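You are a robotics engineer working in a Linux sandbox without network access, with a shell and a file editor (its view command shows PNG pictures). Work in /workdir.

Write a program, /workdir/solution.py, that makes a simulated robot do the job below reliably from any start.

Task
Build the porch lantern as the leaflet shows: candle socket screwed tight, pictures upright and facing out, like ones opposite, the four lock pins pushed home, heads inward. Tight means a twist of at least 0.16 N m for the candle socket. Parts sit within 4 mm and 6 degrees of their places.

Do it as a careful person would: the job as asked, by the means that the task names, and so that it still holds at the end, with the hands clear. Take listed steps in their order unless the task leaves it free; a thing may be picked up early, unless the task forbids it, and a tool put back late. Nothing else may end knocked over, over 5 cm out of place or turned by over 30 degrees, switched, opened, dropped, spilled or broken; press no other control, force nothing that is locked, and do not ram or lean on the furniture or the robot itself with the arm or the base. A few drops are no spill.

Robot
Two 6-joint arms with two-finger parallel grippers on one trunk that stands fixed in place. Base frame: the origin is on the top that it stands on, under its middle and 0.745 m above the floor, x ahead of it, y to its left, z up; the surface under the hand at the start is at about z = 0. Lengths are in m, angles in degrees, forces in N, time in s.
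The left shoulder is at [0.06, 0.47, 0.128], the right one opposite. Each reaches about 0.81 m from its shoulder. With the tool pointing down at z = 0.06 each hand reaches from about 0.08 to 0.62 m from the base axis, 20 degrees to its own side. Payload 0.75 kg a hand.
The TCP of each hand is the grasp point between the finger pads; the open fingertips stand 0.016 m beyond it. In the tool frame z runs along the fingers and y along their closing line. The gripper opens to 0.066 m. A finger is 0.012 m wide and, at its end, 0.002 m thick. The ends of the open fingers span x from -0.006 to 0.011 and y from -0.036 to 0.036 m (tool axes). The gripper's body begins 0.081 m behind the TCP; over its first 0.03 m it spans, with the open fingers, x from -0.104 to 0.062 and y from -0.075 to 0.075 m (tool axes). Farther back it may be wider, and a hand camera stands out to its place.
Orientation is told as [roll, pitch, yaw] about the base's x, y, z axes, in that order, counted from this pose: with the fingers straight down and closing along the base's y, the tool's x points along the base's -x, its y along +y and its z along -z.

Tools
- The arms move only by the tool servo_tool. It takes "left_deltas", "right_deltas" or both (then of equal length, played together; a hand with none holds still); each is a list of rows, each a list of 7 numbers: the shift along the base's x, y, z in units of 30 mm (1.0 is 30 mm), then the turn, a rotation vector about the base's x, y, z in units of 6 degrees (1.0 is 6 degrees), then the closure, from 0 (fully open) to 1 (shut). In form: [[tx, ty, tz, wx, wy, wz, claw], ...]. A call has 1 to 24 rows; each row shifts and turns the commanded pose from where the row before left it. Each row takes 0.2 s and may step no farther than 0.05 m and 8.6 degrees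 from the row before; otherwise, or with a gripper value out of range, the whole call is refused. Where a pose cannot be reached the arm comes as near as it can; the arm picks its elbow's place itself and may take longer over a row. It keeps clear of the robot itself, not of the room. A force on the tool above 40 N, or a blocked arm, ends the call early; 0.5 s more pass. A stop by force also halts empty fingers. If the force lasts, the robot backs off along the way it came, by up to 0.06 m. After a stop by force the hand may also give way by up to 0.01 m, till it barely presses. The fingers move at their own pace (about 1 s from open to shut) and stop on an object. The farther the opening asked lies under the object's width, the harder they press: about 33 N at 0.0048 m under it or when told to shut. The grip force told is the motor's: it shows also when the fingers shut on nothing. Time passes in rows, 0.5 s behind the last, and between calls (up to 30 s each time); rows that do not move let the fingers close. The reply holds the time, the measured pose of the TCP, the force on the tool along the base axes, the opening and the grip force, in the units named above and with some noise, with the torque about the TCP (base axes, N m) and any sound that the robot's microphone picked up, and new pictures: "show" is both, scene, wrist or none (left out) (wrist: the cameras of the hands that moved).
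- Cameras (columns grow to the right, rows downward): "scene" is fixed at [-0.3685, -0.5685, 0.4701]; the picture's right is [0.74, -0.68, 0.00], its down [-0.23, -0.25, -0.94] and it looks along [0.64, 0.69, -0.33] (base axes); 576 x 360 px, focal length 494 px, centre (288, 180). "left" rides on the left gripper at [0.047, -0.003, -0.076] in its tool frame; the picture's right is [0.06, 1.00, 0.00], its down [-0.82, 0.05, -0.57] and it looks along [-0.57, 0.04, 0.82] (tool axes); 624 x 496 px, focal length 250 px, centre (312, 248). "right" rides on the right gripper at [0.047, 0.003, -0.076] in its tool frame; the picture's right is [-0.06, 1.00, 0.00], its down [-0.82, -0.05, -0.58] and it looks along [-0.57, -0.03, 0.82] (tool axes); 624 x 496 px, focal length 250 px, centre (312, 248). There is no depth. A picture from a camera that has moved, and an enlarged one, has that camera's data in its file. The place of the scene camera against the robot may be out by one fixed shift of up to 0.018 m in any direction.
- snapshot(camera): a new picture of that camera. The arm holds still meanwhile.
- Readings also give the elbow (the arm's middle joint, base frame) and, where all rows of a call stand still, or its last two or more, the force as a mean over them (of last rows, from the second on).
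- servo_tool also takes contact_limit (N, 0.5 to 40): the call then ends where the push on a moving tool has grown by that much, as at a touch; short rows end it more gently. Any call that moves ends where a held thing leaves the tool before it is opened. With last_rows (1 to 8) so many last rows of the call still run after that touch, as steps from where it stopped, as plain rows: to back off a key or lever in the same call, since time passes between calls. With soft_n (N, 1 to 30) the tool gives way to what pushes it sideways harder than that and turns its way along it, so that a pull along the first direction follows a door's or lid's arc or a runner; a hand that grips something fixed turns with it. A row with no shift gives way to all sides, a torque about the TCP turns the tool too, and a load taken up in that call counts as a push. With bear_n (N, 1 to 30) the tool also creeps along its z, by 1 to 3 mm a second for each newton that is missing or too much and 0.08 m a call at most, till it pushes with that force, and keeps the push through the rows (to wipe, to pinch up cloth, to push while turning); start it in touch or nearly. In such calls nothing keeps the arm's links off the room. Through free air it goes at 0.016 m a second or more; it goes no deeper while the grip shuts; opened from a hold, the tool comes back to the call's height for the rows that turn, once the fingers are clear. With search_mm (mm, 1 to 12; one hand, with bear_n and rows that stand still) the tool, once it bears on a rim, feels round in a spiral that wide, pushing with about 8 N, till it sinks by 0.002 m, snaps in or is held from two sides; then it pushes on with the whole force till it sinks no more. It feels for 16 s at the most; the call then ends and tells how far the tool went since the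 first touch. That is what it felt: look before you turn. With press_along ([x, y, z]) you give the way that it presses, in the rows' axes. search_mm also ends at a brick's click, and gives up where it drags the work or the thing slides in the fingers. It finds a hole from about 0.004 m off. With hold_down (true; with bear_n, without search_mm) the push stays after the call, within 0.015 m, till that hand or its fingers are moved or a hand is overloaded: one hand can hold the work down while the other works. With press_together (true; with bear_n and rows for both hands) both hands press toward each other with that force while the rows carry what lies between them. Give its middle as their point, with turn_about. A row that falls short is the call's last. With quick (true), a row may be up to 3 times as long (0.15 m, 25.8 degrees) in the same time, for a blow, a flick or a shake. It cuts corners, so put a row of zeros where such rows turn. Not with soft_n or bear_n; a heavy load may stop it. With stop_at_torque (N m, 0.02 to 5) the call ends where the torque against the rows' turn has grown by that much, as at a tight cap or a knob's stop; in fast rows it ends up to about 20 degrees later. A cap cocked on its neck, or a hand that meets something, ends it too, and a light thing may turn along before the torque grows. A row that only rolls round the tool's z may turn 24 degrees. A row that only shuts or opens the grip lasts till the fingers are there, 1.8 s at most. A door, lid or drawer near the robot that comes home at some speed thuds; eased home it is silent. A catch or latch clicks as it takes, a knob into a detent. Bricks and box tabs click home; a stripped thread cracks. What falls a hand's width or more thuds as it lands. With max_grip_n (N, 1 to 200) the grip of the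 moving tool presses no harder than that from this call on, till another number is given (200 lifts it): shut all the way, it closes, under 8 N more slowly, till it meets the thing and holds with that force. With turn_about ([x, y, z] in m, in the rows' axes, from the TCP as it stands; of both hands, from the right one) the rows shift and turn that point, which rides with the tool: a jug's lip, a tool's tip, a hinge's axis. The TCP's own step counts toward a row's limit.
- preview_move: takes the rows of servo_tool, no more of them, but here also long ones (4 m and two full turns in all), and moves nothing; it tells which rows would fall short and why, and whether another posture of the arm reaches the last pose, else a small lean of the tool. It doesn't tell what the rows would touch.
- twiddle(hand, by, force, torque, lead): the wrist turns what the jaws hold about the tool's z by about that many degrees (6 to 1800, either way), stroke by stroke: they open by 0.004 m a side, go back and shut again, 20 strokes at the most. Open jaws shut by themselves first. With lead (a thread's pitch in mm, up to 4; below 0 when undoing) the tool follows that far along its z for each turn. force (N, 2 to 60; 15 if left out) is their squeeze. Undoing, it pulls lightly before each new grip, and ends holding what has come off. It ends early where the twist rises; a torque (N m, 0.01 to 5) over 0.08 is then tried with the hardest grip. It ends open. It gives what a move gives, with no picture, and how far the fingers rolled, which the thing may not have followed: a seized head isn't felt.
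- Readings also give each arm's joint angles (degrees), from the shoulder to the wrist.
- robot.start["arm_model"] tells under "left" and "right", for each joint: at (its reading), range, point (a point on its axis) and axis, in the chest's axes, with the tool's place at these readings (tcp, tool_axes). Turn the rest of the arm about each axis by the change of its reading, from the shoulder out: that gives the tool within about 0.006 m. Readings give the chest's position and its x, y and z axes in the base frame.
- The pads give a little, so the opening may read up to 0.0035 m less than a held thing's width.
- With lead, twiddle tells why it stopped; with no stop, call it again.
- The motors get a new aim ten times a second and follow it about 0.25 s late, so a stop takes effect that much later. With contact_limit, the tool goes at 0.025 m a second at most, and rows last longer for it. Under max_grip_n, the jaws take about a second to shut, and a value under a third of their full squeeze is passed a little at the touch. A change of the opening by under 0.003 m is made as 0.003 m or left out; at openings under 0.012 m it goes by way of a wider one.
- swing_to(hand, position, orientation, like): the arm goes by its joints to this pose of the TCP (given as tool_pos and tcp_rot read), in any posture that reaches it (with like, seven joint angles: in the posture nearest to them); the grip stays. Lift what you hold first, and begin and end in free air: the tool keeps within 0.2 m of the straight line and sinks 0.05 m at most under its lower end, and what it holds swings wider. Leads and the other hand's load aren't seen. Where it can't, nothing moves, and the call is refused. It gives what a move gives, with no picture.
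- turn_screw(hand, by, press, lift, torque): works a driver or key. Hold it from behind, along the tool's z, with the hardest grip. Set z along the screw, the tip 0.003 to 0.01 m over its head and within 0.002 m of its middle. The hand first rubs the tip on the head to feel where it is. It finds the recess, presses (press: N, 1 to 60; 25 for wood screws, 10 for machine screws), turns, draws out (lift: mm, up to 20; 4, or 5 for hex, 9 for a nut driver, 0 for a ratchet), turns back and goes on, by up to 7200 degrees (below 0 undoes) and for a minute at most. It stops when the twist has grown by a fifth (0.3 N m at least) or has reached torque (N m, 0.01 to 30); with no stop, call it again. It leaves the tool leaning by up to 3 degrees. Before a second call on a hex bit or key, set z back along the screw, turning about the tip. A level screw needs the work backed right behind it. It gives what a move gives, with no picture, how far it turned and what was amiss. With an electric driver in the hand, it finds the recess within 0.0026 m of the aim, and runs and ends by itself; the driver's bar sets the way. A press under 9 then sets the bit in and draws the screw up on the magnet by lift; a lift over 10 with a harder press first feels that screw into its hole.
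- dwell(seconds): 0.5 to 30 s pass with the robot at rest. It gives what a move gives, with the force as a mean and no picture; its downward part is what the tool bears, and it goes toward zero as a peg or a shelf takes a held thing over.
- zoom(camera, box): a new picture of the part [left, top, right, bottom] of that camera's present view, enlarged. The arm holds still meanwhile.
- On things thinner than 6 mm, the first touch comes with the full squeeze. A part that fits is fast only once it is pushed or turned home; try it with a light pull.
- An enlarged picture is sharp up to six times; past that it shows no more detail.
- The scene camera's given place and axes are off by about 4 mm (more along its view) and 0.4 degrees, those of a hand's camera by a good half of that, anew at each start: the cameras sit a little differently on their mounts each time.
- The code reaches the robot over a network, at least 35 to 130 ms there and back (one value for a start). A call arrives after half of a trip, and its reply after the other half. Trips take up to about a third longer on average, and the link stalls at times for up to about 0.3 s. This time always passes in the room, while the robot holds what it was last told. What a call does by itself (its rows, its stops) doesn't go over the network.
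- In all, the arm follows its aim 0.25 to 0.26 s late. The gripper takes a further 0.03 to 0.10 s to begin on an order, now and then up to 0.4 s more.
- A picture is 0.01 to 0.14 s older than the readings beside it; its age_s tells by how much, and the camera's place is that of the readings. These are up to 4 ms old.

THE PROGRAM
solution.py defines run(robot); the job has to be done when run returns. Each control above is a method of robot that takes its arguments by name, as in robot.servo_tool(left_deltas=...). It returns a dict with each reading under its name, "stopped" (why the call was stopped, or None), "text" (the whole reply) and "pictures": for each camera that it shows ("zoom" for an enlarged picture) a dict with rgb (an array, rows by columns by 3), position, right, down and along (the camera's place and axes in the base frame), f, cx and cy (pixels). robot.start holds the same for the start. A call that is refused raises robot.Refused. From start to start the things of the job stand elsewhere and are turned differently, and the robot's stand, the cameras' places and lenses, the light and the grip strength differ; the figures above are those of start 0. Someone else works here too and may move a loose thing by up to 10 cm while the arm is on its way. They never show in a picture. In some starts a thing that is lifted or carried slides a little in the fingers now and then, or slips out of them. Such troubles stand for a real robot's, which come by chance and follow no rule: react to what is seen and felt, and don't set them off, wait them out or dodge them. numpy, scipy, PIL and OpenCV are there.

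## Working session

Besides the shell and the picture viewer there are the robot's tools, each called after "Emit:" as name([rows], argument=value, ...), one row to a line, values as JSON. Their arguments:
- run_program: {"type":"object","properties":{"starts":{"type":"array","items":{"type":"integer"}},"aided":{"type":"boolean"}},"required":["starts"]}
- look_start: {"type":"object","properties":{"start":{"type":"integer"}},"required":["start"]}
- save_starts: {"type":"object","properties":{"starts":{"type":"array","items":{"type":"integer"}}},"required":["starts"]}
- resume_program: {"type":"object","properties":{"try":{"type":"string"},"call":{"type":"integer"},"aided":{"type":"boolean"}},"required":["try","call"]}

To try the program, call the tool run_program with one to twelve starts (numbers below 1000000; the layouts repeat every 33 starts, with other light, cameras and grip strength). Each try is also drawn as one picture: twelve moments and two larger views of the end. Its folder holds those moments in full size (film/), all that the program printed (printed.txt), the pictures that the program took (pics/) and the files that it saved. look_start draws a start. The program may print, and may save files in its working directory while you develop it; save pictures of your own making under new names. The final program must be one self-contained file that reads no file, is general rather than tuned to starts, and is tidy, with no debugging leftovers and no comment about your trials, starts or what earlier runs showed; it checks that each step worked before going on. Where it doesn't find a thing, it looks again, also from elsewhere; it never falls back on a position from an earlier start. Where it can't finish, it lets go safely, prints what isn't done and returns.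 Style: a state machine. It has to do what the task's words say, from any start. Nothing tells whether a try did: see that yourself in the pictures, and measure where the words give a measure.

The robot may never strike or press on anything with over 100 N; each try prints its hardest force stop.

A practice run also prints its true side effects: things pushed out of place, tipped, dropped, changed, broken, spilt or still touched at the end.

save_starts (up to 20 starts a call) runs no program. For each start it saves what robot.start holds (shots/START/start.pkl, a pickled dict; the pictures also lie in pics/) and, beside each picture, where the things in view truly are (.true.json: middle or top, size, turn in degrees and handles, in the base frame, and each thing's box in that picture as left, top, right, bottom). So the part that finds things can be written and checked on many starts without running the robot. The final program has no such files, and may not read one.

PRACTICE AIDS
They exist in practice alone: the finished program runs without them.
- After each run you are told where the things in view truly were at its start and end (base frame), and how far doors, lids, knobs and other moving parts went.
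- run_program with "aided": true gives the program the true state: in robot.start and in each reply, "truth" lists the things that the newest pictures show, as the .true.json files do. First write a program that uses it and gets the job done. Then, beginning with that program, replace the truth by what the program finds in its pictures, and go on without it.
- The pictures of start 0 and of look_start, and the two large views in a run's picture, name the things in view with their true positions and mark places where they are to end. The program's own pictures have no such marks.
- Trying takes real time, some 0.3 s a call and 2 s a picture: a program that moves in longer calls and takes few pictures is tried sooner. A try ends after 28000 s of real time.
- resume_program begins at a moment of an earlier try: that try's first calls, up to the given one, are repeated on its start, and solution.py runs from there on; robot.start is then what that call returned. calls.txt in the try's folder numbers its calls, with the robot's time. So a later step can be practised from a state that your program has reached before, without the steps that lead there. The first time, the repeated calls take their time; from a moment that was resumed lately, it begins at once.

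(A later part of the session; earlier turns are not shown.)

```bash
cd /workdir && for d in runs/036_* runs/035_*; do echo -n "$d $(stat -c %w $d/log.txt | cut -c12-19) $(stat -c %y $d/log.txt | cut -c12-19) "; tail -n 1 $d/log.txt | cut -c1-100; done
```

```text
runs/036_start110 19:05:33 20:55:07 [1936 p413 3365s] END None real 6573 cpu 629
runs/036_start147 19:05:55 20:21:26 [1522 p262 2382s] END None real 4531 cpu 388
runs/036_start182 19:05:08 19:48:21 [847 p134 1425s] END None real 2593 cpu 266
runs/036_start218 19:05:33 20:19:59 [1548 p287 2299s] END None real 4467 cpu 394
runs/036_start253 19:05:59 19:44:29 [765 p205 1656s] END None real 2310 cpu 187
runs/036_start287 19:05:05 20:29:22 [1601 p280 2546s] END None real 5057 cpu 420
runs/036_start321 19:05:30 20:24:18 [1662 p280 2490s] END None real 4729 cpu 387
runs/036_start41 19:06:03 20:02:10 [1105 p172 1734s] END None real 3367 cpu 353
runs/036_start45 19:06:01 20:33:04 [1767 p299 2726s] END None real 5223 cpu 433
runs/036_start64 19:05:08 20:26:21 [1681 p272 2459s] END None real 4874 cpu 398
runs/036_start76 19:05:06 20:03:45 [1036 p182 1699s] END None real 3518 cpu 387
runs/036_start98 19:05:32 20:03:52 [1366 p234 1917s] END None real 3499 cpu 261
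runs/035_start12 17:27:02 18:38:03 [1864 p304 2646s] END None real 4262 cpu 285
runs/035_start13 17:26:29 18:27:38 [1531 p271 2317s] END None real 3669 cpu 276
runs/035_start14 17:26:30 18:38:51 [1880 p324 2797s] END None real 4342 cpu 315
runs/035_start16 17:26:30 18:16:10 [776 p129 1802s] END None real 2981 cpu 708
runs/035_start18 17:27:35 18:12:59 [1251 p201 1845s] END None real 2723 cpu 190
runs/035_start2 17:27:31 17:36:34 [186 p68 364s] END None real 543 cpu 64
runs/035_start21 17:27:02 18:44:17 [2274 p313 2876s] END None real 4634 cpu 268
runs/035_start25 17:26:30 18:21:50 [1500 p241 2104s] END None real 3320 cpu 219
runs/035_start29 17:27:36 18:31:23 [1494 p284 2549s] END None real 3827 cpu 476
runs/035_start3 17:27:01 18:35:19 [1864 p333 2636s] END None real 4098 cpu 281
runs/035_start5 17:27:36 18:35:29 [1813 p329 2515s] END None real 4074 cpu 294
runs/035_start7 17:27:01 18:40:56 [1922 p314 2891s] END None real 4435 cpu 303
```

Emit:
run_program(starts=[338,340,341,347,352,353,354,361,362,356,357,358])

```text
start 338: the program ran to its end; ended at 3023 s after 1914 calls; force stops 0; side effects: none; picture: runs/039_start338/film.png
truly, at the start (base frame, m): lantern base middle [0.334, 0.083, 0.021], turned 88.0 degrees; battery candle middle [0.473, 0.012, 0.037], turned -44.0 degrees; grooved post middle [0.313, 0.295, 0.105], turned -101.0 degrees; lock pin middle [0.257, 0.401, 0.008], turned -10.0 degrees; grooved post middle [0.377, 0.283, 0.105], turned -11.0 degrees; lock pin middle [0.448, 0.273, 0.008], turned -48.0 degrees; grooved post middle [0.301, 0.231, 0.105], turned -101.0 degrees; grooved post middle [0.365, 0.219, 0.105], turned -11.0 degrees; lock pin middle [0.192, -0.05, 0.008], turned 42.0 degrees; maple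 panel middle [0.311, -0.18, 0.078], turned -120.0 degrees; pine panel middle [0.343, -0.198, 0.078], turned -120.0 degrees; maple panel middle [0.425, -0.246, 0.078], turned -120.0 degrees; pine panel middle [0.381, -0.22, 0.078], turned -120.0 degrees; lantern frame middle [0.422, 0.496, 0.022], turned 108.0 degrees; candle socket middle [0.152, 0.043, 0.015], turned 4.0 degrees; post holder middle [0.339, 0.257, 0.016], turned -101.0 degrees
truly, at the end (base frame, m): lantern base middle [0.332, 0.085, 0.021], turned 87.0 degrees; battery candle middle [0.332, 0.085, 0.087], turned -45.0 degrees; grooved post middle [0.388, 0.021, 0.108], turned 87.0 degrees; lock pin middle [0.394, 0.142, 0.194], turned 177.0 degrees; grooved post middle [0.395, 0.141, 0.108], turned 177.0 degrees; lock pin middle [0.388, 0.022, 0.194], turned 87.0 degrees; grooved post middle [0.268, 0.028, 0.108], turned -3.0 degrees; lock pin middle [0.275, 0.148, 0.194], turned -95.0 degrees; grooved post middle [0.275, 0.148, 0.108], turned -94.0 degrees; lock pin middle [0.268, 0.028, 0.194], turned -3.0 degrees; maple panel middle [0.271, 0.087, 0.104], turned -93.0 degrees; pine panel middle [0.327, 0.024, 0.104], turned -3.0 degrees; maple panel middle [0.391, 0.081, 0.104], turned 87.0 degrees; pine panel middle [0.335, 0.145, 0.104], turned 177.0 degrees; lantern frame middle [0.331, 0.085, 0.196], turned 87.0 degrees; candle socket middle [0.332, 0.085, 0.049], turned 38.0 degrees
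study_finds: what seemed to be the pin is none
insert: the post did not go in
press: the panel does not run in its grooves
approach: the panel does not stand as planned
verify: the pin stands 6 mm out
verify: the pin is not in its seat
approach: the pin is not where it was
The lantern is built.
[1914 3023s] END None real 5553 cpu 563

start 340: the program ran to its end; ended at 2606 s after 1659 calls; force stops 0; side effects: none; picture: runs/039_start340/film.png
truly, at the start (base frame, m): lantern base middle [0.33, 0.089, 0.021], turned 175.0 degrees; battery candle middle [0.201, -0.007, 0.037], turned 48.0 degrees; grooved post middle [0.217, 0.304, 0.105], turned -74.0 degrees; lock pin middle [0.148, 0.277, 0.008], turned 80.0 degrees; grooved post middle [0.28, 0.321, 0.105], turned 16.0 degrees; lock pin middle [0.515, 0.516, 0.008], turned -137.0 degrees; grooved post middle [0.235, 0.241, 0.105], turned -74.0 degrees; lock pin middle [0.38, 0.233, 0.008], turned -34.0 degrees; grooved post middle [0.297, 0.259, 0.105], turned 16.0 degrees; lock pin middle [0.113, 0.184, 0.008], turned -9.0 degrees; maple panel middle [0.314, -0.204, 0.078], turned -109.0 degrees; pine panel middle [0.349, -0.216, 0.078], turned -109.0 degrees; maple panel middle [0.439, -0.247, 0.078], turned -109.0 degrees; pine panel middle [0.391, -0.23, 0.078], turned -109.0 degrees; lantern frame middle [0.291, 0.454, 0.022], turned 175.0 degrees; candle socket middle [0.437, -0.084, 0.015], turned 5.0 degrees
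truly, at the end (base frame, m): lantern base middle [0.33, 0.089, 0.021], turned 175.0 degrees; battery candle middle [0.331, 0.088, 0.087], turned -14.0 degrees; grooved post middle [0.265, 0.034, 0.108], turned -5.0 degrees; lock pin middle [0.394, 0.144, 0.194], turned 175.0 degrees; grooved post middle [0.385, 0.024, 0.108], turned 85.0 degrees; lock pin middle [0.266, 0.034, 0.194], turned -4.0 degrees; grooved post middle [0.395, 0.144, 0.108], turned 175.0 degrees; lock pin middle [0.275, 0.154, 0.194], turned -94.0 degrees; grooved post middle [0.275, 0.154, 0.108], turned -94.0 degrees; lock pin middle [0.385, 0.025, 0.194], turned 85.0 degrees; maple panel middle [0.27, 0.094, 0.104], turned -95.0 degrees; pine panel middle [0.325, 0.029, 0.104], turned -5.0 degrees; maple panel middle [0.39, 0.085, 0.104], turned 85.0 degrees; pine panel middle [0.335, 0.149, 0.104], turned 175.0 degrees; lantern frame middle [0.33, 0.089, 0.196], turned -95.0 degrees; candle socket middle [0.33, 0.089, 0.049], turned 103.0 degrees
The lantern is built.
[1659 2606s] END None real 4833 cpu 446

start 341: the program ran to its end; ended at 2268 s after 1549 calls; force stops 0; side effects: none; picture: runs/039_start341/film.png
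truly, at the start (base frame, m): lantern base middle [0.366, 0.084, 0.021], turned 107.0 degrees; battery candle middle [0.226, -0.039, 0.037], turned 125.0 degrees; grooved post middle [0.386, 0.36, 0.105], turned -104.0 degrees; lock pin middle [0.25, 0.247, 0.008], turned -173.0 degrees; grooved post middle [0.449, 0.345, 0.105], turned -14.0 degrees; lock pin middle [0.501, 0.359, 0.008], turned 86.0 degrees; grooved post middle [0.371, 0.297, 0.105], turned -104.0 degrees; lock pin middle [0.481, 0.215, 0.008], turned 5.0 degrees; grooved post middle [0.434, 0.281, 0.105], turned -14.0 degrees; lock pin middle [0.298, 0.326, 0.008], turned 77.0 degrees; maple panel middle [0.278, -0.172, 0.078], turned -106.0 degrees; pine panel middle [0.313, -0.182, 0.078], turned -106.0 degrees; maple panel middle [0.405, -0.208, 0.078], turned -106.0 degrees; pine panel middle [0.355, -0.194, 0.078], turned -106.0 degrees; lantern frame middle [0.411, 0.499, 0.022], turned 6.0 degrees; candle socket middle [0.221, 0.148, 0.015], turned -134.0 degrees
truly, at the end (base frame, m): lantern base middle [0.366, 0.084, 0.021], turned 107.0 degrees; battery candle middle [0.366, 0.084, 0.087], turned 142.0 degrees; grooved post middle [0.406, 0.159, 0.108], turned -163.0 degrees; lock pin middle [0.405, 0.159, 0.194], turned -163.0 degrees; grooved post middle [0.326, 0.009, 0.108], turned 17.0 degrees; lock pin middle [0.291, 0.124, 0.194], turned -74.0 degrees; grooved post middle [0.441, 0.044, 0.108], turned 107.0 degrees; lock pin middle [0.325, 0.01, 0.194], turned 17.0 degrees; grooved post middle [0.291, 0.124, 0.108], turned -74.0 degrees; lock pin middle [0.439, 0.047, 0.194], turned 107.0 degrees; maple panel middle [0.383, 0.026, 0.104], turned 17.0 degrees; pine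 panel middle [0.308, 0.066, 0.104], turned -73.0 degrees; maple panel middle [0.348, 0.141, 0.104], turned -163.0 degrees; pine panel middle [0.423, 0.101, 0.104], turned 107.0 degrees; lantern frame middle [0.365, 0.084, 0.196], turned -163.0 degrees; candle socket middle [0.366, 0.084, 0.049], turned -112.0 degrees
verify: the pin stands 10 mm out
The lantern is built.
[1549 2268s] END None real 4502 cpu 403

start 347: the program ran to its end; ended at 2567 s after 1210 calls; force stops 0; side effects: none; picture: runs/039_start347/film.png
truly, at the start (base frame, m): lantern base middle [0.293, 0.053, 0.021], turned -174.0 degrees; battery candle middle [0.384, -0.281, 0.037], turned -44.0 degrees; grooved post middle [0.409, 0.299, 0.105], turned -81.0 degrees; lock pin middle [0.246, 0.325, 0.008], turned 20.0 degrees; grooved post middle [0.473, 0.309, 0.105], turned 9.0 degrees; lock pin middle [0.059, 0.173, 0.008], turned -143.0 degrees; grooved post middle [0.419, 0.235, 0.105], turned -81.0 degrees; lock pin middle [0.122, 0.056, 0.008], turned -6.0 degrees; grooved post middle [0.483, 0.245, 0.105], turned 9.0 degrees; lock pin middle [0.145, 0.134, 0.008], turned -164.0 degrees; maple panel middle [0.296, -0.153, 0.078], turned -80.0 degrees; pine panel middle [0.332, -0.146, 0.078], turned -80.0 degrees; maple panel middle [0.426, -0.129, 0.078], turned -80.0 degrees; pine panel middle [0.375, -0.138, 0.078], turned -80.0 degrees; lantern frame middle [0.336, 0.457, 0.022], turned 28.0 degrees; candle socket middle [0.186, -0.138, 0.015], turned 91.0 degrees
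truly, at the end (base frame, m): lantern base middle [0.294, 0.052, 0.021], turned -174.0 degrees; battery candle middle [0.293, 0.053, 0.087], turned -38.0 degrees; grooved post middle [0.359, -0.001, 0.108], turned 96.0 degrees; lock pin middle [0.246, 0.325, 0.008], turned 20.0 degrees; grooved post middle [0.347, 0.118, 0.108], turned -174.0 degrees; lock pin middle [0.059, 0.173, 0.008], turned -143.0 degrees; grooved post middle [0.24, -0.014, 0.108], turned 6.0 degrees; lock pin middle [0.122, 0.056, 0.008], turned -6.0 degrees; grooved post middle [0.228, 0.106, 0.108], turned -84.0 degrees; lock pin middle [0.145, 0.134, 0.008], turned -164.0 degrees; maple panel middle [0.287, 0.112, 0.104], turned -174.0 degrees; pine panel middle [0.234, 0.047, 0.104], turned -84.0 degrees; maple panel middle [0.3, -0.007, 0.104], turned 7.0 degrees; pine panel middle [0.368, -0.141, 0.077], turned -80.0 degrees; lantern frame middle [0.336, 0.457, 0.022], turned 28.0 degrees; candle socket middle [0.294, 0.052, 0.049], turned 162.0 degrees
seek: the panel holder was not found again
seek: the panel holder was not found again
seek: the panel holder was not found again
seek: the panel holder was not found again
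seek: the panel holder was not found again
seek: the panel holder was not found again
seek: the panel holder was not found again
seek: the panel holder was not found again
Not in place: panel, frame, pin, pin, pin, pin
[1210 2567s] END None real 4972 cpu 886

start 352: the program ran to its end; ended at 2585 s after 1657 calls; force stops 0; side effects: none; picture: runs/039_start352/film.png
truly, at the start (base frame, m): lantern base middle [0.344, 0.073, 0.021], turned 80.0 degrees; battery candle middle [0.119, 0.159, 0.037], turned 66.0 degrees; grooved post middle [0.218, 0.275, 0.105], turned -77.0 degrees; lock pin middle [0.065, 0.348, 0.008], turned -43.0 degrees; grooved post middle [0.281, 0.29, 0.105], turned 13.0 degrees; lock pin middle [0.206, 0.465, 0.008], turned -72.0 degrees; grooved post middle [0.233, 0.212, 0.105], turned -77.0 degrees; lock pin middle [0.181, 0.104, 0.008], turned 163.0 degrees; grooved post middle [0.296, 0.226, 0.105], turned 13.0 degrees; lock pin middle [0.565, 0.259, 0.008], turned 143.0 degrees; maple panel middle [0.329, -0.105, 0.078], turned -103.0 degrees; pine panel middle [0.365, -0.113, 0.078], turned -103.0 degrees; maple panel middle [0.458, -0.134, 0.078], turned -103.0 degrees; pine panel middle [0.408, -0.122, 0.078], turned -103.0 degrees; lantern frame middle [0.357, 0.435, 0.022], turned -71.0 degrees; candle socket middle [0.214, -0.077, 0.015], turned 57.0 degrees
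truly, at the end (base frame, m): lantern base middle [0.345, 0.073, 0.021], turned 80.0 degrees; battery candle middle [0.345, 0.072, 0.087], turned 87.0 degrees; grooved post middle [0.414, 0.122, 0.108], turned 170.0 degrees; lock pin middle [0.296, 0.142, 0.194], turned -101.0 degrees; grooved post middle [0.393, 0.003, 0.108], turned 80.0 degrees; lock pin middle [0.275, 0.024, 0.194], turned -10.0 degrees; grooved post middle [0.275, 0.024, 0.108], turned -10.0 degrees; lock pin middle [0.393, 0.004, 0.194], turned 81.0 degrees; grooved post middle [0.296, 0.142, 0.108], turned -101.0 degrees; lock pin middle [0.413, 0.122, 0.194], turned 169.0 degrees; maple panel middle [0.403, 0.062, 0.104], turned 80.0 degrees; pine panel middle [0.355, 0.132, 0.104], turned 170.0 degrees; maple panel middle [0.285, 0.082, 0.104], turned -100.0 degrees; pine panel middle [0.334, 0.014, 0.104], turned -10.0 degrees; lantern frame middle [0.344, 0.073, 0.196], turned 80.0 degrees; candle socket middle [0.345, 0.073, 0.049], turned -20.0 degrees
The lantern is built.
[1657 2585s] END None real 4824 cpu 410

start 353: the program ran to its end; ended at 2508 s after 1625 calls; force stops 0; side effects: none; picture: runs/039_start353/film.png
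truly, at the start (base frame, m): lantern base middle [0.353, 0.128, 0.021], turned -167.0 degrees; battery candle middle [0.456, -0.08, 0.037], turned -154.0 degrees; grooved post middle [0.398, 0.378, 0.105], turned -110.0 degrees; lock pin middle [0.272, 0.356, 0.008], turned 137.0 degrees; grooved post middle [0.459, 0.355, 0.105], turned -20.0 degrees; lock pin middle [0.214, 0.234, 0.008], turned 179.0 degrees; grooved post middle [0.376, 0.316, 0.105], turned -110.0 degrees; lock pin middle [0.321, 0.503, 0.008], turned -122.0 degrees; grooved post middle [0.437, 0.294, 0.105], turned -20.0 degrees; lock pin middle [0.529, 0.099, 0.008], turned -155.0 degrees; maple panel middle [0.26, -0.054, 0.078], turned -126.0 degrees; pine panel middle [0.29, -0.076, 0.078], turned -126.0 degrees; maple panel middle [0.367, -0.132, 0.078], turned -126.0 degrees; pine panel middle [0.325, -0.102, 0.078], turned -126.0 degrees; lantern frame middle [0.474, 0.509, 0.022], turned -173.0 degrees; candle socket middle [0.155, 0.11, 0.015], turned 29.0 degrees
truly, at the end (base frame, m): lantern base middle [0.354, 0.127, 0.021], turned -167.0 degrees; battery candle middle [0.354, 0.128, 0.087], turned 157.0 degrees; grooved post middle [0.426, 0.083, 0.108], turned 103.0 degrees; lock pin middle [0.397, 0.199, 0.194], turned -166.0 degrees; grooved post middle [0.398, 0.2, 0.108], turned -167.0 degrees; lock pin middle [0.426, 0.083, 0.194], turned 103.0 degrees; grooved post middle [0.309, 0.055, 0.108], turned 13.0 degrees; lock pin middle [0.31, 0.055, 0.194], turned 13.0 degrees; grooved post middle [0.282, 0.172, 0.108], turned -77.0 degrees; lock pin middle [0.282, 0.172, 0.194], turned -77.0 degrees; maple panel middle [0.295, 0.113, 0.104], turned -77.0 degrees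; pine panel middle [0.34, 0.185, 0.104], turned -167.0 degrees; maple panel middle [0.412, 0.142, 0.104], turned 103.0 degrees; pine panel middle [0.367, 0.069, 0.104], turned 13.0 degrees; lantern frame middle [0.354, 0.127, 0.196], turned -77.0 degrees; candle socket middle [0.354, 0.127, 0.049], turned 43.0 degrees
verify: the pin stands 5 mm out
The lantern is built.
[1625 2508s] END None real 4671 cpu 437

start 354: the program ran to its end; ended at 2582 s after 1675 calls; force stops 0; side effects: none; picture: runs/039_start354/film.png
truly, at the start (base frame, m): lantern base middle [0.346, 0.062, 0.021], turned 85.0 degrees; battery candle middle [0.165, -0.012, 0.037], turned -153.0 degrees; grooved post middle [0.236, 0.282, 0.105], turned -81.0 degrees; grooved post middle [0.3, 0.292, 0.105], turned 9.0 degrees; lock pin middle [0.475, 0.254, 0.008], turned 165.0 degrees; grooved post middle [0.246, 0.218, 0.105], turned -81.0 degrees; lock pin middle [0.471, 0.017, 0.008], turned -109.0 degrees; grooved post middle [0.31, 0.228, 0.105], turned 9.0 degrees; lock pin middle [0.264, 0.417, 0.008], turned -156.0 degrees; maple panel middle [0.323, -0.247, 0.078], turned -91.0 degrees; pine panel middle [0.359, -0.248, 0.078], turned -91.0 degrees; maple panel middle [0.455, -0.25, 0.078], turned -91.0 degrees; pine panel middle [0.403, -0.249, 0.078], turned -91.0 degrees; lantern frame middle [0.467, 0.436, 0.022], turned 129.0 degrees; candle socket middle [0.361, -0.071, 0.015], turned 178.0 degrees; post holder middle [0.273, 0.255, 0.016], turned -81.0 degrees
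truly, at the end (base frame, m): lantern base middle [0.346, 0.062, 0.021], turned 85.0 degrees; battery candle middle [0.347, 0.061, 0.087], turned -128.0 degrees; grooved post middle [0.282, 0.006, 0.108], turned -4.0 degrees; lock pin middle [0.402, -0.002, 0.194], turned 85.0 degrees; grooved post middle [0.401, -0.003, 0.108], turned 86.0 degrees; lock pin middle [0.291, 0.126, 0.194], turned -94.0 degrees; grooved post middle [0.411, 0.117, 0.108], turned 175.0 degrees; lock pin middle [0.409, 0.117, 0.194], turned 175.0 degrees; grooved post middle [0.291, 0.126, 0.108], turned -94.0 degrees; lock pin middle [0.282, 0.007, 0.194], turned -4.0 degrees; maple panel middle [0.351, 0.122, 0.104], turned 176.0 degrees; pine panel middle [0.406, 0.056, 0.104], turned 86.0 degrees; maple panel middle [0.342, 0.002, 0.104], turned -4.0 degrees; pine panel middle [0.286, 0.066, 0.104], turned -94.0 degrees; lantern frame middle [0.346, 0.062, 0.196], turned -4.0 degrees; candle socket middle [0.346, 0.062, 0.049], turned -87.0 degrees
The lantern is built.
[1675 2582s] END None real 4923 cpu 446

start 361: the program ran to its end; ended at 2449 s after 1612 calls; force stops 0; side effects: none; picture: runs/039_start361/film.png
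truly, at the start (base frame, m): lantern base middle [0.382, 0.018, 0.021], turned 25.0 degrees; battery candle middle [0.305, -0.307, 0.037], turned -101.0 degrees; grooved post middle [0.294, 0.326, 0.105], turned -117.0 degrees; lock pin middle [0.17, 0.14, 0.008], turned 166.0 degrees; grooved post middle [0.352, 0.297, 0.105], turned -27.0 degrees; lock pin middle [0.012, 0.326, 0.008], turned -99.0 degrees; grooved post middle [0.265, 0.268, 0.105], turned -117.0 degrees; lock pin middle [0.24, 0.162, 0.008], turned -18.0 degrees; grooved post middle [0.323, 0.239, 0.105], turned -27.0 degrees; lock pin middle [0.163, 0.026, 0.008], turned -58.0 degrees; maple panel middle [0.321, -0.178, 0.078], turned -95.0 degrees; pine panel middle [0.357, -0.182, 0.078], turned -95.0 degrees; maple panel middle [0.452, -0.191, 0.078], turned -95.0 degrees; pine panel middle [0.401, -0.186, 0.078], turned -95.0 degrees; lantern frame middle [0.373, 0.481, 0.022], turned 138.0 degrees; candle socket middle [0.208, -0.055, 0.015], turned 7.0 degrees
truly, at the end (base frame, m): lantern base middle [0.321, 0.009, 0.021], turned 25.0 degrees; battery candle middle [0.321, 0.008, 0.087], turned 135.0 degrees; grooved post middle [0.349, 0.088, 0.108], turned -155.0 degrees; lock pin middle [0.4, -0.02, 0.194], turned 115.0 degrees; grooved post middle [0.291, -0.071, 0.108], turned 25.0 degrees; lock pin middle [0.24, 0.038, 0.194], turned -66.0 degrees; grooved post middle [0.4, -0.02, 0.108], turned 115.0 degrees; lock pin middle [0.292, -0.07, 0.194], turned 25.0 degrees; grooved post middle [0.241, 0.038, 0.108], turned -66.0 degrees; lock pin middle [0.348, 0.088, 0.194], turned -155.0 degrees; maple panel middle [0.374, 0.034, 0.104], turned 115.0 degrees; pine panel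 middle [0.345, -0.047, 0.104], turned 25.0 degrees; maple panel middle [0.266, -0.017, 0.104], turned -65.0 degrees; pine panel middle [0.294, 0.063, 0.104], turned -155.0 degrees; lantern frame middle [0.32, 0.009, 0.196], turned 115.0 degrees; post holder middle [0.305, 0.285, 0.016], turned -116.0 degrees
The lantern is built.
[1612 2449s] END None real 4700 cpu 434

start 362: the program ran to its end; ended at 2894 s after 1916 calls; force stops 0; side effects: none; picture: runs/039_start362/film.png
truly, at the start (base frame, m): lantern base middle [0.453, 0.101, 0.021], turned -134.0 degrees; battery candle middle [0.276, -0.163, 0.037], turned 145.0 degrees; grooved post middle [0.38, 0.377, 0.105], turned -101.0 degrees; lock pin middle [0.213, 0.477, 0.008], turned -60.0 degrees; grooved post middle [0.444, 0.364, 0.105], turned -11.0 degrees; lock pin middle [0.28, 0.166, 0.008], turned -61.0 degrees; grooved post middle [0.367, 0.313, 0.105], turned -101.0 degrees; lock pin middle [0.279, 0.004, 0.008], turned -28.0 degrees; grooved post middle [0.431, 0.3, 0.105], turned -11.0 degrees; lock pin middle [0.225, 0.317, 0.008], turned -119.0 degrees; maple panel middle [0.383, -0.093, 0.078], turned -99.0 degrees; pine panel middle [0.42, -0.098, 0.078], turned -99.0 degrees; maple panel middle [0.514, -0.113, 0.078], turned -99.0 degrees; pine panel middle [0.463, -0.105, 0.078], turned -99.0 degrees; lantern frame middle [0.448, 0.539, 0.022], turned 127.0 degrees; candle socket middle [0.159, 0.107, 0.015], turned -149.0 degrees
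truly, at the end (base frame, m): lantern base middle [0.454, 0.1, 0.021], turned -135.0 degrees; battery candle middle [0.454, 0.1, 0.087], turned 164.0 degrees; grooved post middle [0.453, 0.185, 0.108], turned -133.0 degrees; lock pin middle [0.453, 0.185, 0.194], turned -133.0 degrees; grooved post middle [0.454, 0.015, 0.108], turned 45.0 degrees; lock pin middle [0.455, 0.016, 0.194], turned 46.0 degrees; grooved post middle [0.539, 0.1, 0.108], turned 135.0 degrees; lock pin middle [0.369, 0.1, 0.194], turned -45.0 degrees; grooved post middle [0.369, 0.1, 0.108], turned -45.0 degrees; lock pin middle [0.538, 0.101, 0.194], turned 135.0 degrees; maple panel middle [0.497, 0.143, 0.104], turned 135.0 degrees; pine panel middle [0.411, 0.142, 0.104], turned -135.0 degrees; maple panel middle [0.411, 0.057, 0.104], turned -45.0 degrees; pine panel middle [0.496, 0.057, 0.104], turned 45.0 degrees; lantern frame middle [0.454, 0.1, 0.196], turned 135.0 degrees; candle socket middle [0.454, 0.1, 0.049], turned -90.0 degrees
survey: the panel was not found
study_finds: what seemed to be the pin is none
insert: the panel did not go in
verify: the pin is not in its seat
The lantern is built.
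[1916 2894s] END None real 5176 cpu 479

start 356: the program ran to its end; ended at 2709 s after 1700 calls; force stops 0; side effects: none; picture: runs/039_start356/film.png
truly, at the start (base frame, m): lantern base middle [0.364, 0.099, 0.021], turned -177.0 degrees; battery candle middle [0.178, 0.194, 0.037], turned 35.0 degrees; grooved post middle [0.38, 0.353, 0.105], turned -87.0 degrees; lock pin middle [0.033, 0.134, 0.008], turned 88.0 degrees; grooved post middle [0.445, 0.357, 0.105], turned 3.0 degrees; lock pin middle [0.21, 0.436, 0.008], turned -2.0 degrees; grooved post middle [0.384, 0.288, 0.105], turned -87.0 degrees; grooved post middle [0.449, 0.292, 0.105], turned 3.0 degrees; lock pin middle [0.161, 0.041, 0.008], turned -57.0 degrees; maple panel middle [0.349, -0.146, 0.078], turned -76.0 degrees; pine panel middle [0.385, -0.137, 0.078], turned -76.0 degrees; maple panel middle [0.478, -0.114, 0.078], turned -76.0 degrees; pine panel middle [0.428, -0.126, 0.078], turned -76.0 degrees; lantern frame middle [0.405, 0.554, 0.022], turned -105.0 degrees; candle socket middle [0.206, -0.176, 0.015], turned 44.0 degrees; panel holder middle [0.41, -0.131, 0.013], turned -76.0 degrees
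truly, at the end (base frame, m): lantern base middle [0.364, 0.099, 0.021], turned -177.0 degrees; grooved post middle [0.307, 0.036, 0.108], turned 3.0 degrees; lock pin middle [-0.054, 0.118, 0.008], turned 141.0 degrees; grooved post middle [0.42, 0.161, 0.108], turned -176.0 degrees; lock pin middle [0.427, 0.043, 0.194], turned 95.0 degrees; grooved post middle [0.427, 0.041, 0.108], turned 93.0 degrees; lock pin middle [0.42, 0.161, 0.194], turned -177.0 degrees; grooved post middle [0.301, 0.156, 0.108], turned -87.0 degrees; lock pin middle [0.307, 0.035, 0.194], turned 3.0 degrees; pine panel middle [0.366, 0.039, 0.104], turned 3.0 degrees; maple panel middle [0.304, 0.096, 0.104], turned -87.0 degrees; pine panel middle [0.36, 0.158, 0.104], turned -177.0 degrees; lantern frame middle [0.364, 0.098, 0.196], turned 93.0 degrees; post holder middle [0.411, 0.323, 0.016], turned -86.0 degrees; fire grate middle [0.23, -0.57, 0.011], turned -90.0 degrees; rim frame middle [0.39, -0.57, 0.013], turned -90.0 degrees
study_finds: the left arm was stopped on its way: out of reach
study_finds: the left arm was stopped on its way: out of reach
grasp: the fingers did not close on the pin
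approach: the pin is not where it was
choose: no grip brings the pin to its place
choose: no grip brings the pin to its place
choose: no grip brings the pin to its place
choose: no grip brings the pin to its place
choose: no grip brings the pin to its place
choose: no grip brings the pin to its place
choose: no grip brings the pin to its place
choose: no grip brings the pin to its place
Not in place: pin
[1700 2709s] END None real 4941 cpu 475

start 357: the program ran to its end; ended at 2495 s after 1607 calls; force stops 0; side effects: none; picture: runs/039_start357/film.png
truly, at the start (base frame, m): lantern base middle [0.315, 0.154, 0.021], turned -13.0 degrees; battery candle middle [0.239, -0.051, 0.037], turned 76.0 degrees; grooved post middle [0.383, 0.385, 0.105], turned -87.0 degrees; lock pin middle [0.237, 0.396, 0.008], turned 117.0 degrees; grooved post middle [0.448, 0.389, 0.105], turned 3.0 degrees; grooved post middle [0.387, 0.321, 0.105], turned -87.0 degrees; lock pin middle [0.181, 0.555, 0.008], turned -144.0 degrees; grooved post middle [0.452, 0.324, 0.105], turned 3.0 degrees; lock pin middle [0.537, 0.148, 0.008], turned -22.0 degrees; maple panel middle [0.395, -0.073, 0.078], turned -92.0 degrees; pine panel middle [0.431, -0.074, 0.078], turned -92.0 degrees; maple panel middle [0.526, -0.078, 0.078], turned -92.0 degrees; pine panel middle [0.475, -0.076, 0.078], turned -92.0 degrees; lantern frame middle [0.491, 0.535, 0.022], turned -178.0 degrees; candle socket middle [0.157, 0.091, 0.015], turned -108.0 degrees; rim frame middle [0.44, -0.47, 0.013], turned -90.0 degrees
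truly, at the end (base frame, m): lantern base middle [0.315, 0.154, 0.021], turned -13.0 degrees; battery candle middle [0.316, 0.153, 0.087], turned 95.0 degrees; grooved post middle [0.36, 0.082, 0.108], turned 77.0 degrees; lock pin middle [0.386, 0.199, 0.194], turned 167.0 degrees; grooved post middle [0.243, 0.109, 0.108], turned -13.0 degrees; lock pin middle [0.36, 0.083, 0.194], turned 77.0 degrees; grooved post middle [0.387, 0.199, 0.108], turned 167.0 degrees; lock pin middle [0.243, 0.109, 0.194], turned -13.0 degrees; grooved post middle [0.27, 0.226, 0.108], turned -103.0 degrees; lock pin middle [0.27, 0.226, 0.194], turned -103.0 degrees; maple panel middle [0.329, 0.212, 0.104], turned 167.0 degrees; pine panel middle [0.257, 0.167, 0.104], turned -103.0 degrees; maple panel middle [0.301, 0.095, 0.104], turned -13.0 degrees; pine panel middle [0.373, 0.141, 0.104], turned 77.0 degrees; lantern frame middle [0.315, 0.154, 0.196], turned -13.0 degrees; candle socket middle [0.315, 0.154, 0.049], turned 9.0 degrees
study_finds: what seemed to be the pin is none
study_finds: what seemed to be the pin is none
study_finds: the left arm was stopped on its way: out of reach
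study_finds: the left arm was stopped on its way: out of reach
The lantern is built.
[1607 2495s] END None real 4568 cpu 386

start 358: the program ran to its end; ended at 1033 s after 236 calls; force stops 0; side effects: none; picture: runs/039_start358/film.png
truly, at the start (base frame, m): lantern base middle [0.327, 0.078, 0.021], turned 0.0 degrees; battery candle middle [0.354, -0.041, 0.037], turned 170.0 degrees; grooved post middle [0.402, 0.275, 0.105], turned -96.0 degrees; lock pin middle [0.287, 0.233, 0.008], turned -18.0 degrees; grooved post middle [0.466, 0.269, 0.105], turned -6.0 degrees; lock pin middle [0.182, 0.472, 0.008], turned 8.0 degrees; grooved post middle [0.395, 0.211, 0.105], turned -96.0 degrees; lock pin middle [0.231, 0.341, 0.008], turned 114.0 degrees; grooved post middle [0.46, 0.204, 0.105], turned -6.0 degrees; lock pin middle [0.242, 0.19, 0.008], turned -166.0 degrees; maple panel middle [0.267, -0.256, 0.078], turned -81.0 degrees; pine panel middle [0.303, -0.25, 0.078], turned -81.0 degrees; maple panel middle [0.397, -0.236, 0.078], turned -81.0 degrees; pine panel middle [0.347, -0.244, 0.078], turned -81.0 degrees; lantern frame middle [0.371, 0.393, 0.022], turned -90.0 degrees; candle socket middle [0.572, -0.171, 0.015], turned -174.0 degrees
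truly, at the end (base frame, m): lantern base middle [0.327, 0.078, 0.021], turned 0.0 degrees; battery candle middle [0.354, -0.041, 0.037], turned 170.0 degrees; grooved post middle [0.402, 0.275, 0.105], turned -96.0 degrees; lock pin middle [0.287, 0.233, 0.008], turned -18.0 degrees; grooved post middle [0.466, 0.269, 0.105], turned -6.0 degrees; lock pin middle [0.182, 0.472, 0.008], turned 8.0 degrees; grooved post middle [0.395, 0.211, 0.105], turned -96.0 degrees; lock pin middle [0.231, 0.341, 0.008], turned 114.0 degrees; grooved post middle [0.46, 0.204, 0.105], turned -6.0 degrees; lock pin middle [0.242, 0.19, 0.008], turned -166.0 degrees; maple panel middle [0.267, -0.256, 0.078], turned -81.0 degrees; pine panel middle [0.303, -0.25, 0.078], turned -81.0 degrees; maple panel middle [0.397, -0.236, 0.078], turned -81.0 degrees; pine panel middle [0.347, -0.244, 0.078], turned -81.0 degrees; lantern frame middle [0.371, 0.393, 0.022], turned -90.0 degrees; candle socket middle [0.572, -0.171, 0.015], turned -174.0 degrees
study_finds: what seemed to be the pin is none
study_finds: what seemed to be the pin is none
seek: the post holder was not found again
seek: the post holder was not found again
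seek: the post holder was not found again
seek: the post holder was not found again
seek: the post holder was not found again
seek: the post holder was not found again
Not in place: socket, candle, post, post, post, post, panel, panel, panel, panel, frame, pin, pin, pin, pin
[236 1032s] END None real 2534 cpu 705
```

```bash
cd /workdir && cat dev/lg.sh && grep -n "FAILED\|== seek" runs/039_start358/log.txt | head -30 && grep -v " mv \|^\[.*\] \[" runs/039_start358/log.txt | sed -n 1,400p | grep -n "postholder" | cut -c1-260 | head -60
```

```text
#!/bin/bash
# lg.sh RUN from to pattern width
d=/workdir/runs/$1; [ -d $d ] || d=$(ls -d /workdir/runs/$1*|head -1)
awk -F'[[ ]' -v a=${2:-0} -v b=${3:-99999} '$2>=a && $2<=b' $d/log.txt | grep -E "${4:-.}" | uniq | cut -c1-${5:-260}
65:[91 p36 183s] FAILED study_finds what seemed to be the pin is none
90:[114 p44 228s] FAILED study_finds what seemed to be the pin is none
119:[135 p50 272s] == seek real 472 cpu 53
565:[149 p53 367s] FAILED seek the post holder was not found again
568:[151 p53 399s] == seek real 850 cpu 186
1014:[166 p56 494s] FAILED seek the post holder was not found again
1017:[168 p56 526s] == seek real 1105 cpu 297
1463:[183 p59 621s] FAILED seek the post holder was not found again
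1466:[185 p59 653s] == seek real 1539 cpu 416
1912:[200 p62 748s] FAILED seek the post holder was not found again
1915:[202 p62 779s] == seek real 1847 cpu 513
2361:[217 p65 877s] FAILED seek the post holder was not found again
2364:[219 p65 906s] == seek real 2181 cpu 606
2810:[233 p68 995s] FAILED seek the post holder was not found again
26:[73 p26 152s] right fit postholder 149 0.71 s2.6 20.8
38:[83 p34 162s] base [322  75  21] 0; frame [364 389  22] 90; socket [ 570 -173   14] 2; candle [350 -44  37] -0; postholder [425 237  15] 85; panelholder [ 326 -249   13] -81; leaflet [612 106 132] 6; post0 [455 202 105] 85; post1 [461 266 105] 85; post2 [39
47:[96 p37 190s] o037 right z1.0 Gpanelholder 172 0.70 s1.7 0.7|Gpostholder 278 0.53 s1.5 1.3|base 87 0.76 s0.9 1.0|frame 59 0.78 s1.2 0.2|panelholder 84 0.65 s2.0 1.2|post0 68 0.47 s1.5 BAD 0.9|post1 55 0.55 s5.4 2.5|post2 55 0.59 s3.7 1.0|post3 69 0.64 s0.5 
50:[101 p40 197s] o040 right z1.0 Gpanelholder 286 0.74 s3.1 1.6|Gpostholder 121 0.64 s2.5 1.1|Gpostholder 122 0.69 s1.9 1.1|Gpostholder 122 0.68 s1.3 1.0 JUMP|base 82 0.68 s0.9 0.4|frame 57 0.79 s1.6 1.0|panelholder 88 0.61 s1.8 0.7|post2 48 0.79 s1.7 0.2|pos
54:[102 p41 197s] base [323  75  21] 1; frame [365 390  22] 90; socket [ 570 -173   14] 2; candle [350 -44  37] -0; postholder [426 237  15] 84; panelholder [ 326 -250   13] -81; leaflet [613 105 132] 6; post0 [454 201 105] 84; post1 [461 265 105] 78; post2 [3
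66:[120 p45 241s] o045 left z1.0 Gpanelholder 158 0.48 s1.0 0.7|Gpostholder 55 0.42 s1.9 BAD 2.1|base 89 0.67 s1.1 0.7|frame 121 0.78 s1.5 0.9|panelholder 44 0.61 s1.2 0.7|post3 35 0.31 s1.4 BAD 1.2|panel0 25 0.41 s0.8 BAD 0.4|panel1 28 0.41 s1.4 BAD 0.5|panel
70:[121 p46 241s] base [323  75  21] 0; frame [365 390  22] 90; socket [ 571 -172   14] 2; candle [350 -44  37] -0; postholder [426 237  15] 84; panelholder [ 326 -250   13] -81; leaflet [613 106 132] 6; post0 [455 201 105] 84; post1 [461 266 105] 78; post2 [3
82:[135 p50 272s] o050 left z1.8 Gpostholder 657 0.37 s4.1 BAD 1.1|base 17 0.90 s0.6 0.6|frame 440 0.86 s2.1 1.0|post0 115 0.57 s1.1 1.0|post1 148 0.54 s4.2 0.6|post2 211 0.25 s3.1 BAD 0.8|post3 49 0.09 s0.8 BAD 0.2|postholder 89 0.56 s3.0 0.7|pin3 53 0.66 s3.
87:[141 p51 288s] left fit Gpostholder 933 0.13 s1.2 BAD 1.0
88:[141 p51 288s] left fit Gpostholder 1046 0.08 s2.7 BAD 4.0
89:[141 p51 288s] left fit Gpostholder 976 0.04 s2.2 BAD 1.6
90:[141 p51 288s] left fit Gpostholder 722 0.15 s3.1 BAD 47.2
91:[141 p51 288s] left fit Gpostholder 860 0.21 s3.3 BAD 63.3
92:[141 p51 288s] left fit Gpostholder 854 0.43 s2.7 BAD 50.7
93:[141 p51 288s] left fit Gpostholder 874 0.23 s3.5 BAD 67.4
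94:[141 p51 288s] left fit Gpostholder 770 0.13 s3.1 BAD 58.5
95:[141 p51 288s] left fit Gpostholder 749 0.26 s2.0 BAD 34.4
96:[141 p51 288s] left fit Gpostholder 842 0.47 s2.8 49.7
97:[141 p51 288s] left fit Gpostholder 843 0.46 s1.2 2.0
98:[141 p51 288s] left fit Gpostholder 842 0.47 s2.7 50.4
99:[141 p51 288s] left fit Gpostholder 705 0.08 s1.5 BAD 2.7
100:[141 p51 288s] left fit Gpostholder 727 0.23 s3.0 BAD 30.1
101:[141 p51 288s] left fit Gpostholder 856 0.23 s3.7 BAD 73.8
102:[141 p51 288s] left fit Gpostholder 843 0.46 s2.6 48.2
103:[141 p51 288s] left fit Gpostholder 713 0.17 s1.8 BAD 1.8
104:[141 p51 288s] left fit Gpostholder 628 0.13 s1.4 BAD 0.7
105:[141 p51 288s] left fit Gpostholder 661 0.29 s3.9 BAD 52.4
106:[141 p51 288s] left fit Gpostholder 566 0.25 s3.3 BAD 9.2
107:[141 p51 288s] left fit Gpostholder 625 0.20 s1.7 BAD 3.7
108:[141 p51 288s] left fit Gpostholder 812 0.13 s1.2 BAD 0.5
109:[141 p51 288s] left fit Gpostholder 1039 0.10 s2.8 BAD 5.1
110:[141 p51 288s] left fit Gpostholder 1020 0.06 s1.9 BAD 1.0
111:[141 p51 288s] left fit Gpostholder 838 0.06 s1.6 BAD 0.9
112:[141 p51 288s] left fit Gpostholder 832 0.30 s3.7 BAD 58.4
113:[141 p51 288s] left fit Gpostholder 852 0.44 s3.5 BAD 50.1
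114:[141 p51 288s] left fit Gpostholder 848 0.22 s4.3 BAD 64.4
115:[141 p51 288s] left fit Gpostholder 784 0.22 s5.1 BAD 98.1
116:[141 p51 288s] left fit Gpostholder 664 0.09 s1.9 BAD 1.7
117:[141 p51 288s] left fit Gpostholder 679 0.28 s2.6 BAD 39.8
118:[141 p51 288s] left fit Gpostholder 771 0.27 s1.4 BAD 9.2
119:[141 p51 288s] left fit Gpostholder 842 0.47 s3.6 47.6
120:[141 p51 288s] left fit Gpostholder 709 0.27 s4.8 BAD 88.0
121:[141 p51 288s] left fit Gpostholder 573 0.23 s3.2 BAD 33.3
122:[141 p51 288s] left fit Gpostholder 586 0.27 s3.5 BAD 51.0
123:[141 p51 288s] left fit Gpostholder 548 0.29 s1.5 BAD 11.5
124:[141 p51 288s] left fit Gpostholder 568 0.31 s2.8 BAD 47.7
125:[141 p51 288s] left fit Gpostholder 609 0.21 s1.3 BAD 0.7
126:[141 p51 288s] left fit Gpostholder 610 0.33 s3.6 BAD 69.4
127:[141 p51 288s] left fit Gpostholder 474 0.28 s1.4 BAD 11.4
128:[141 p51 288s] left fit Gpostholder 675 0.37 s4.1 BAD 62.4
129:[141 p51 288s] left fit Gpostholder 1014 0.14 s2.3 BAD 5.4
130:[141 p51 288s] left fit Gpostholder 978 0.06 s1.8 BAD 1.1
131:[141 p51 288s] left fit Gpostholder 956 0.08 s0.5 BAD 1.9
132:[141 p51 288s] left fit Gpostholder 848 0.09 s2.1 BAD 2.5
133:[141 p51 288s] left fit Gpostholder 951 0.14 s1.0 BAD 0.9
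134:[141 p51 288s] left fit Gpostholder 885 0.21 s3.1 BAD 40.8
135:[141 p51 288s] left fit Gpostholder 871 0.26 s3.7 BAD 64.7
136:[141 p51 288s] left fit Gpostholder 739 0.18 s4.7 BAD 64.0
137:[141 p51 288s] left fit Gpostholder 747 0.25 s3.3 BAD 31.1
138:[141 p51 288s] left fit Gpostholder 842 0.47 s3.7 46.9
```

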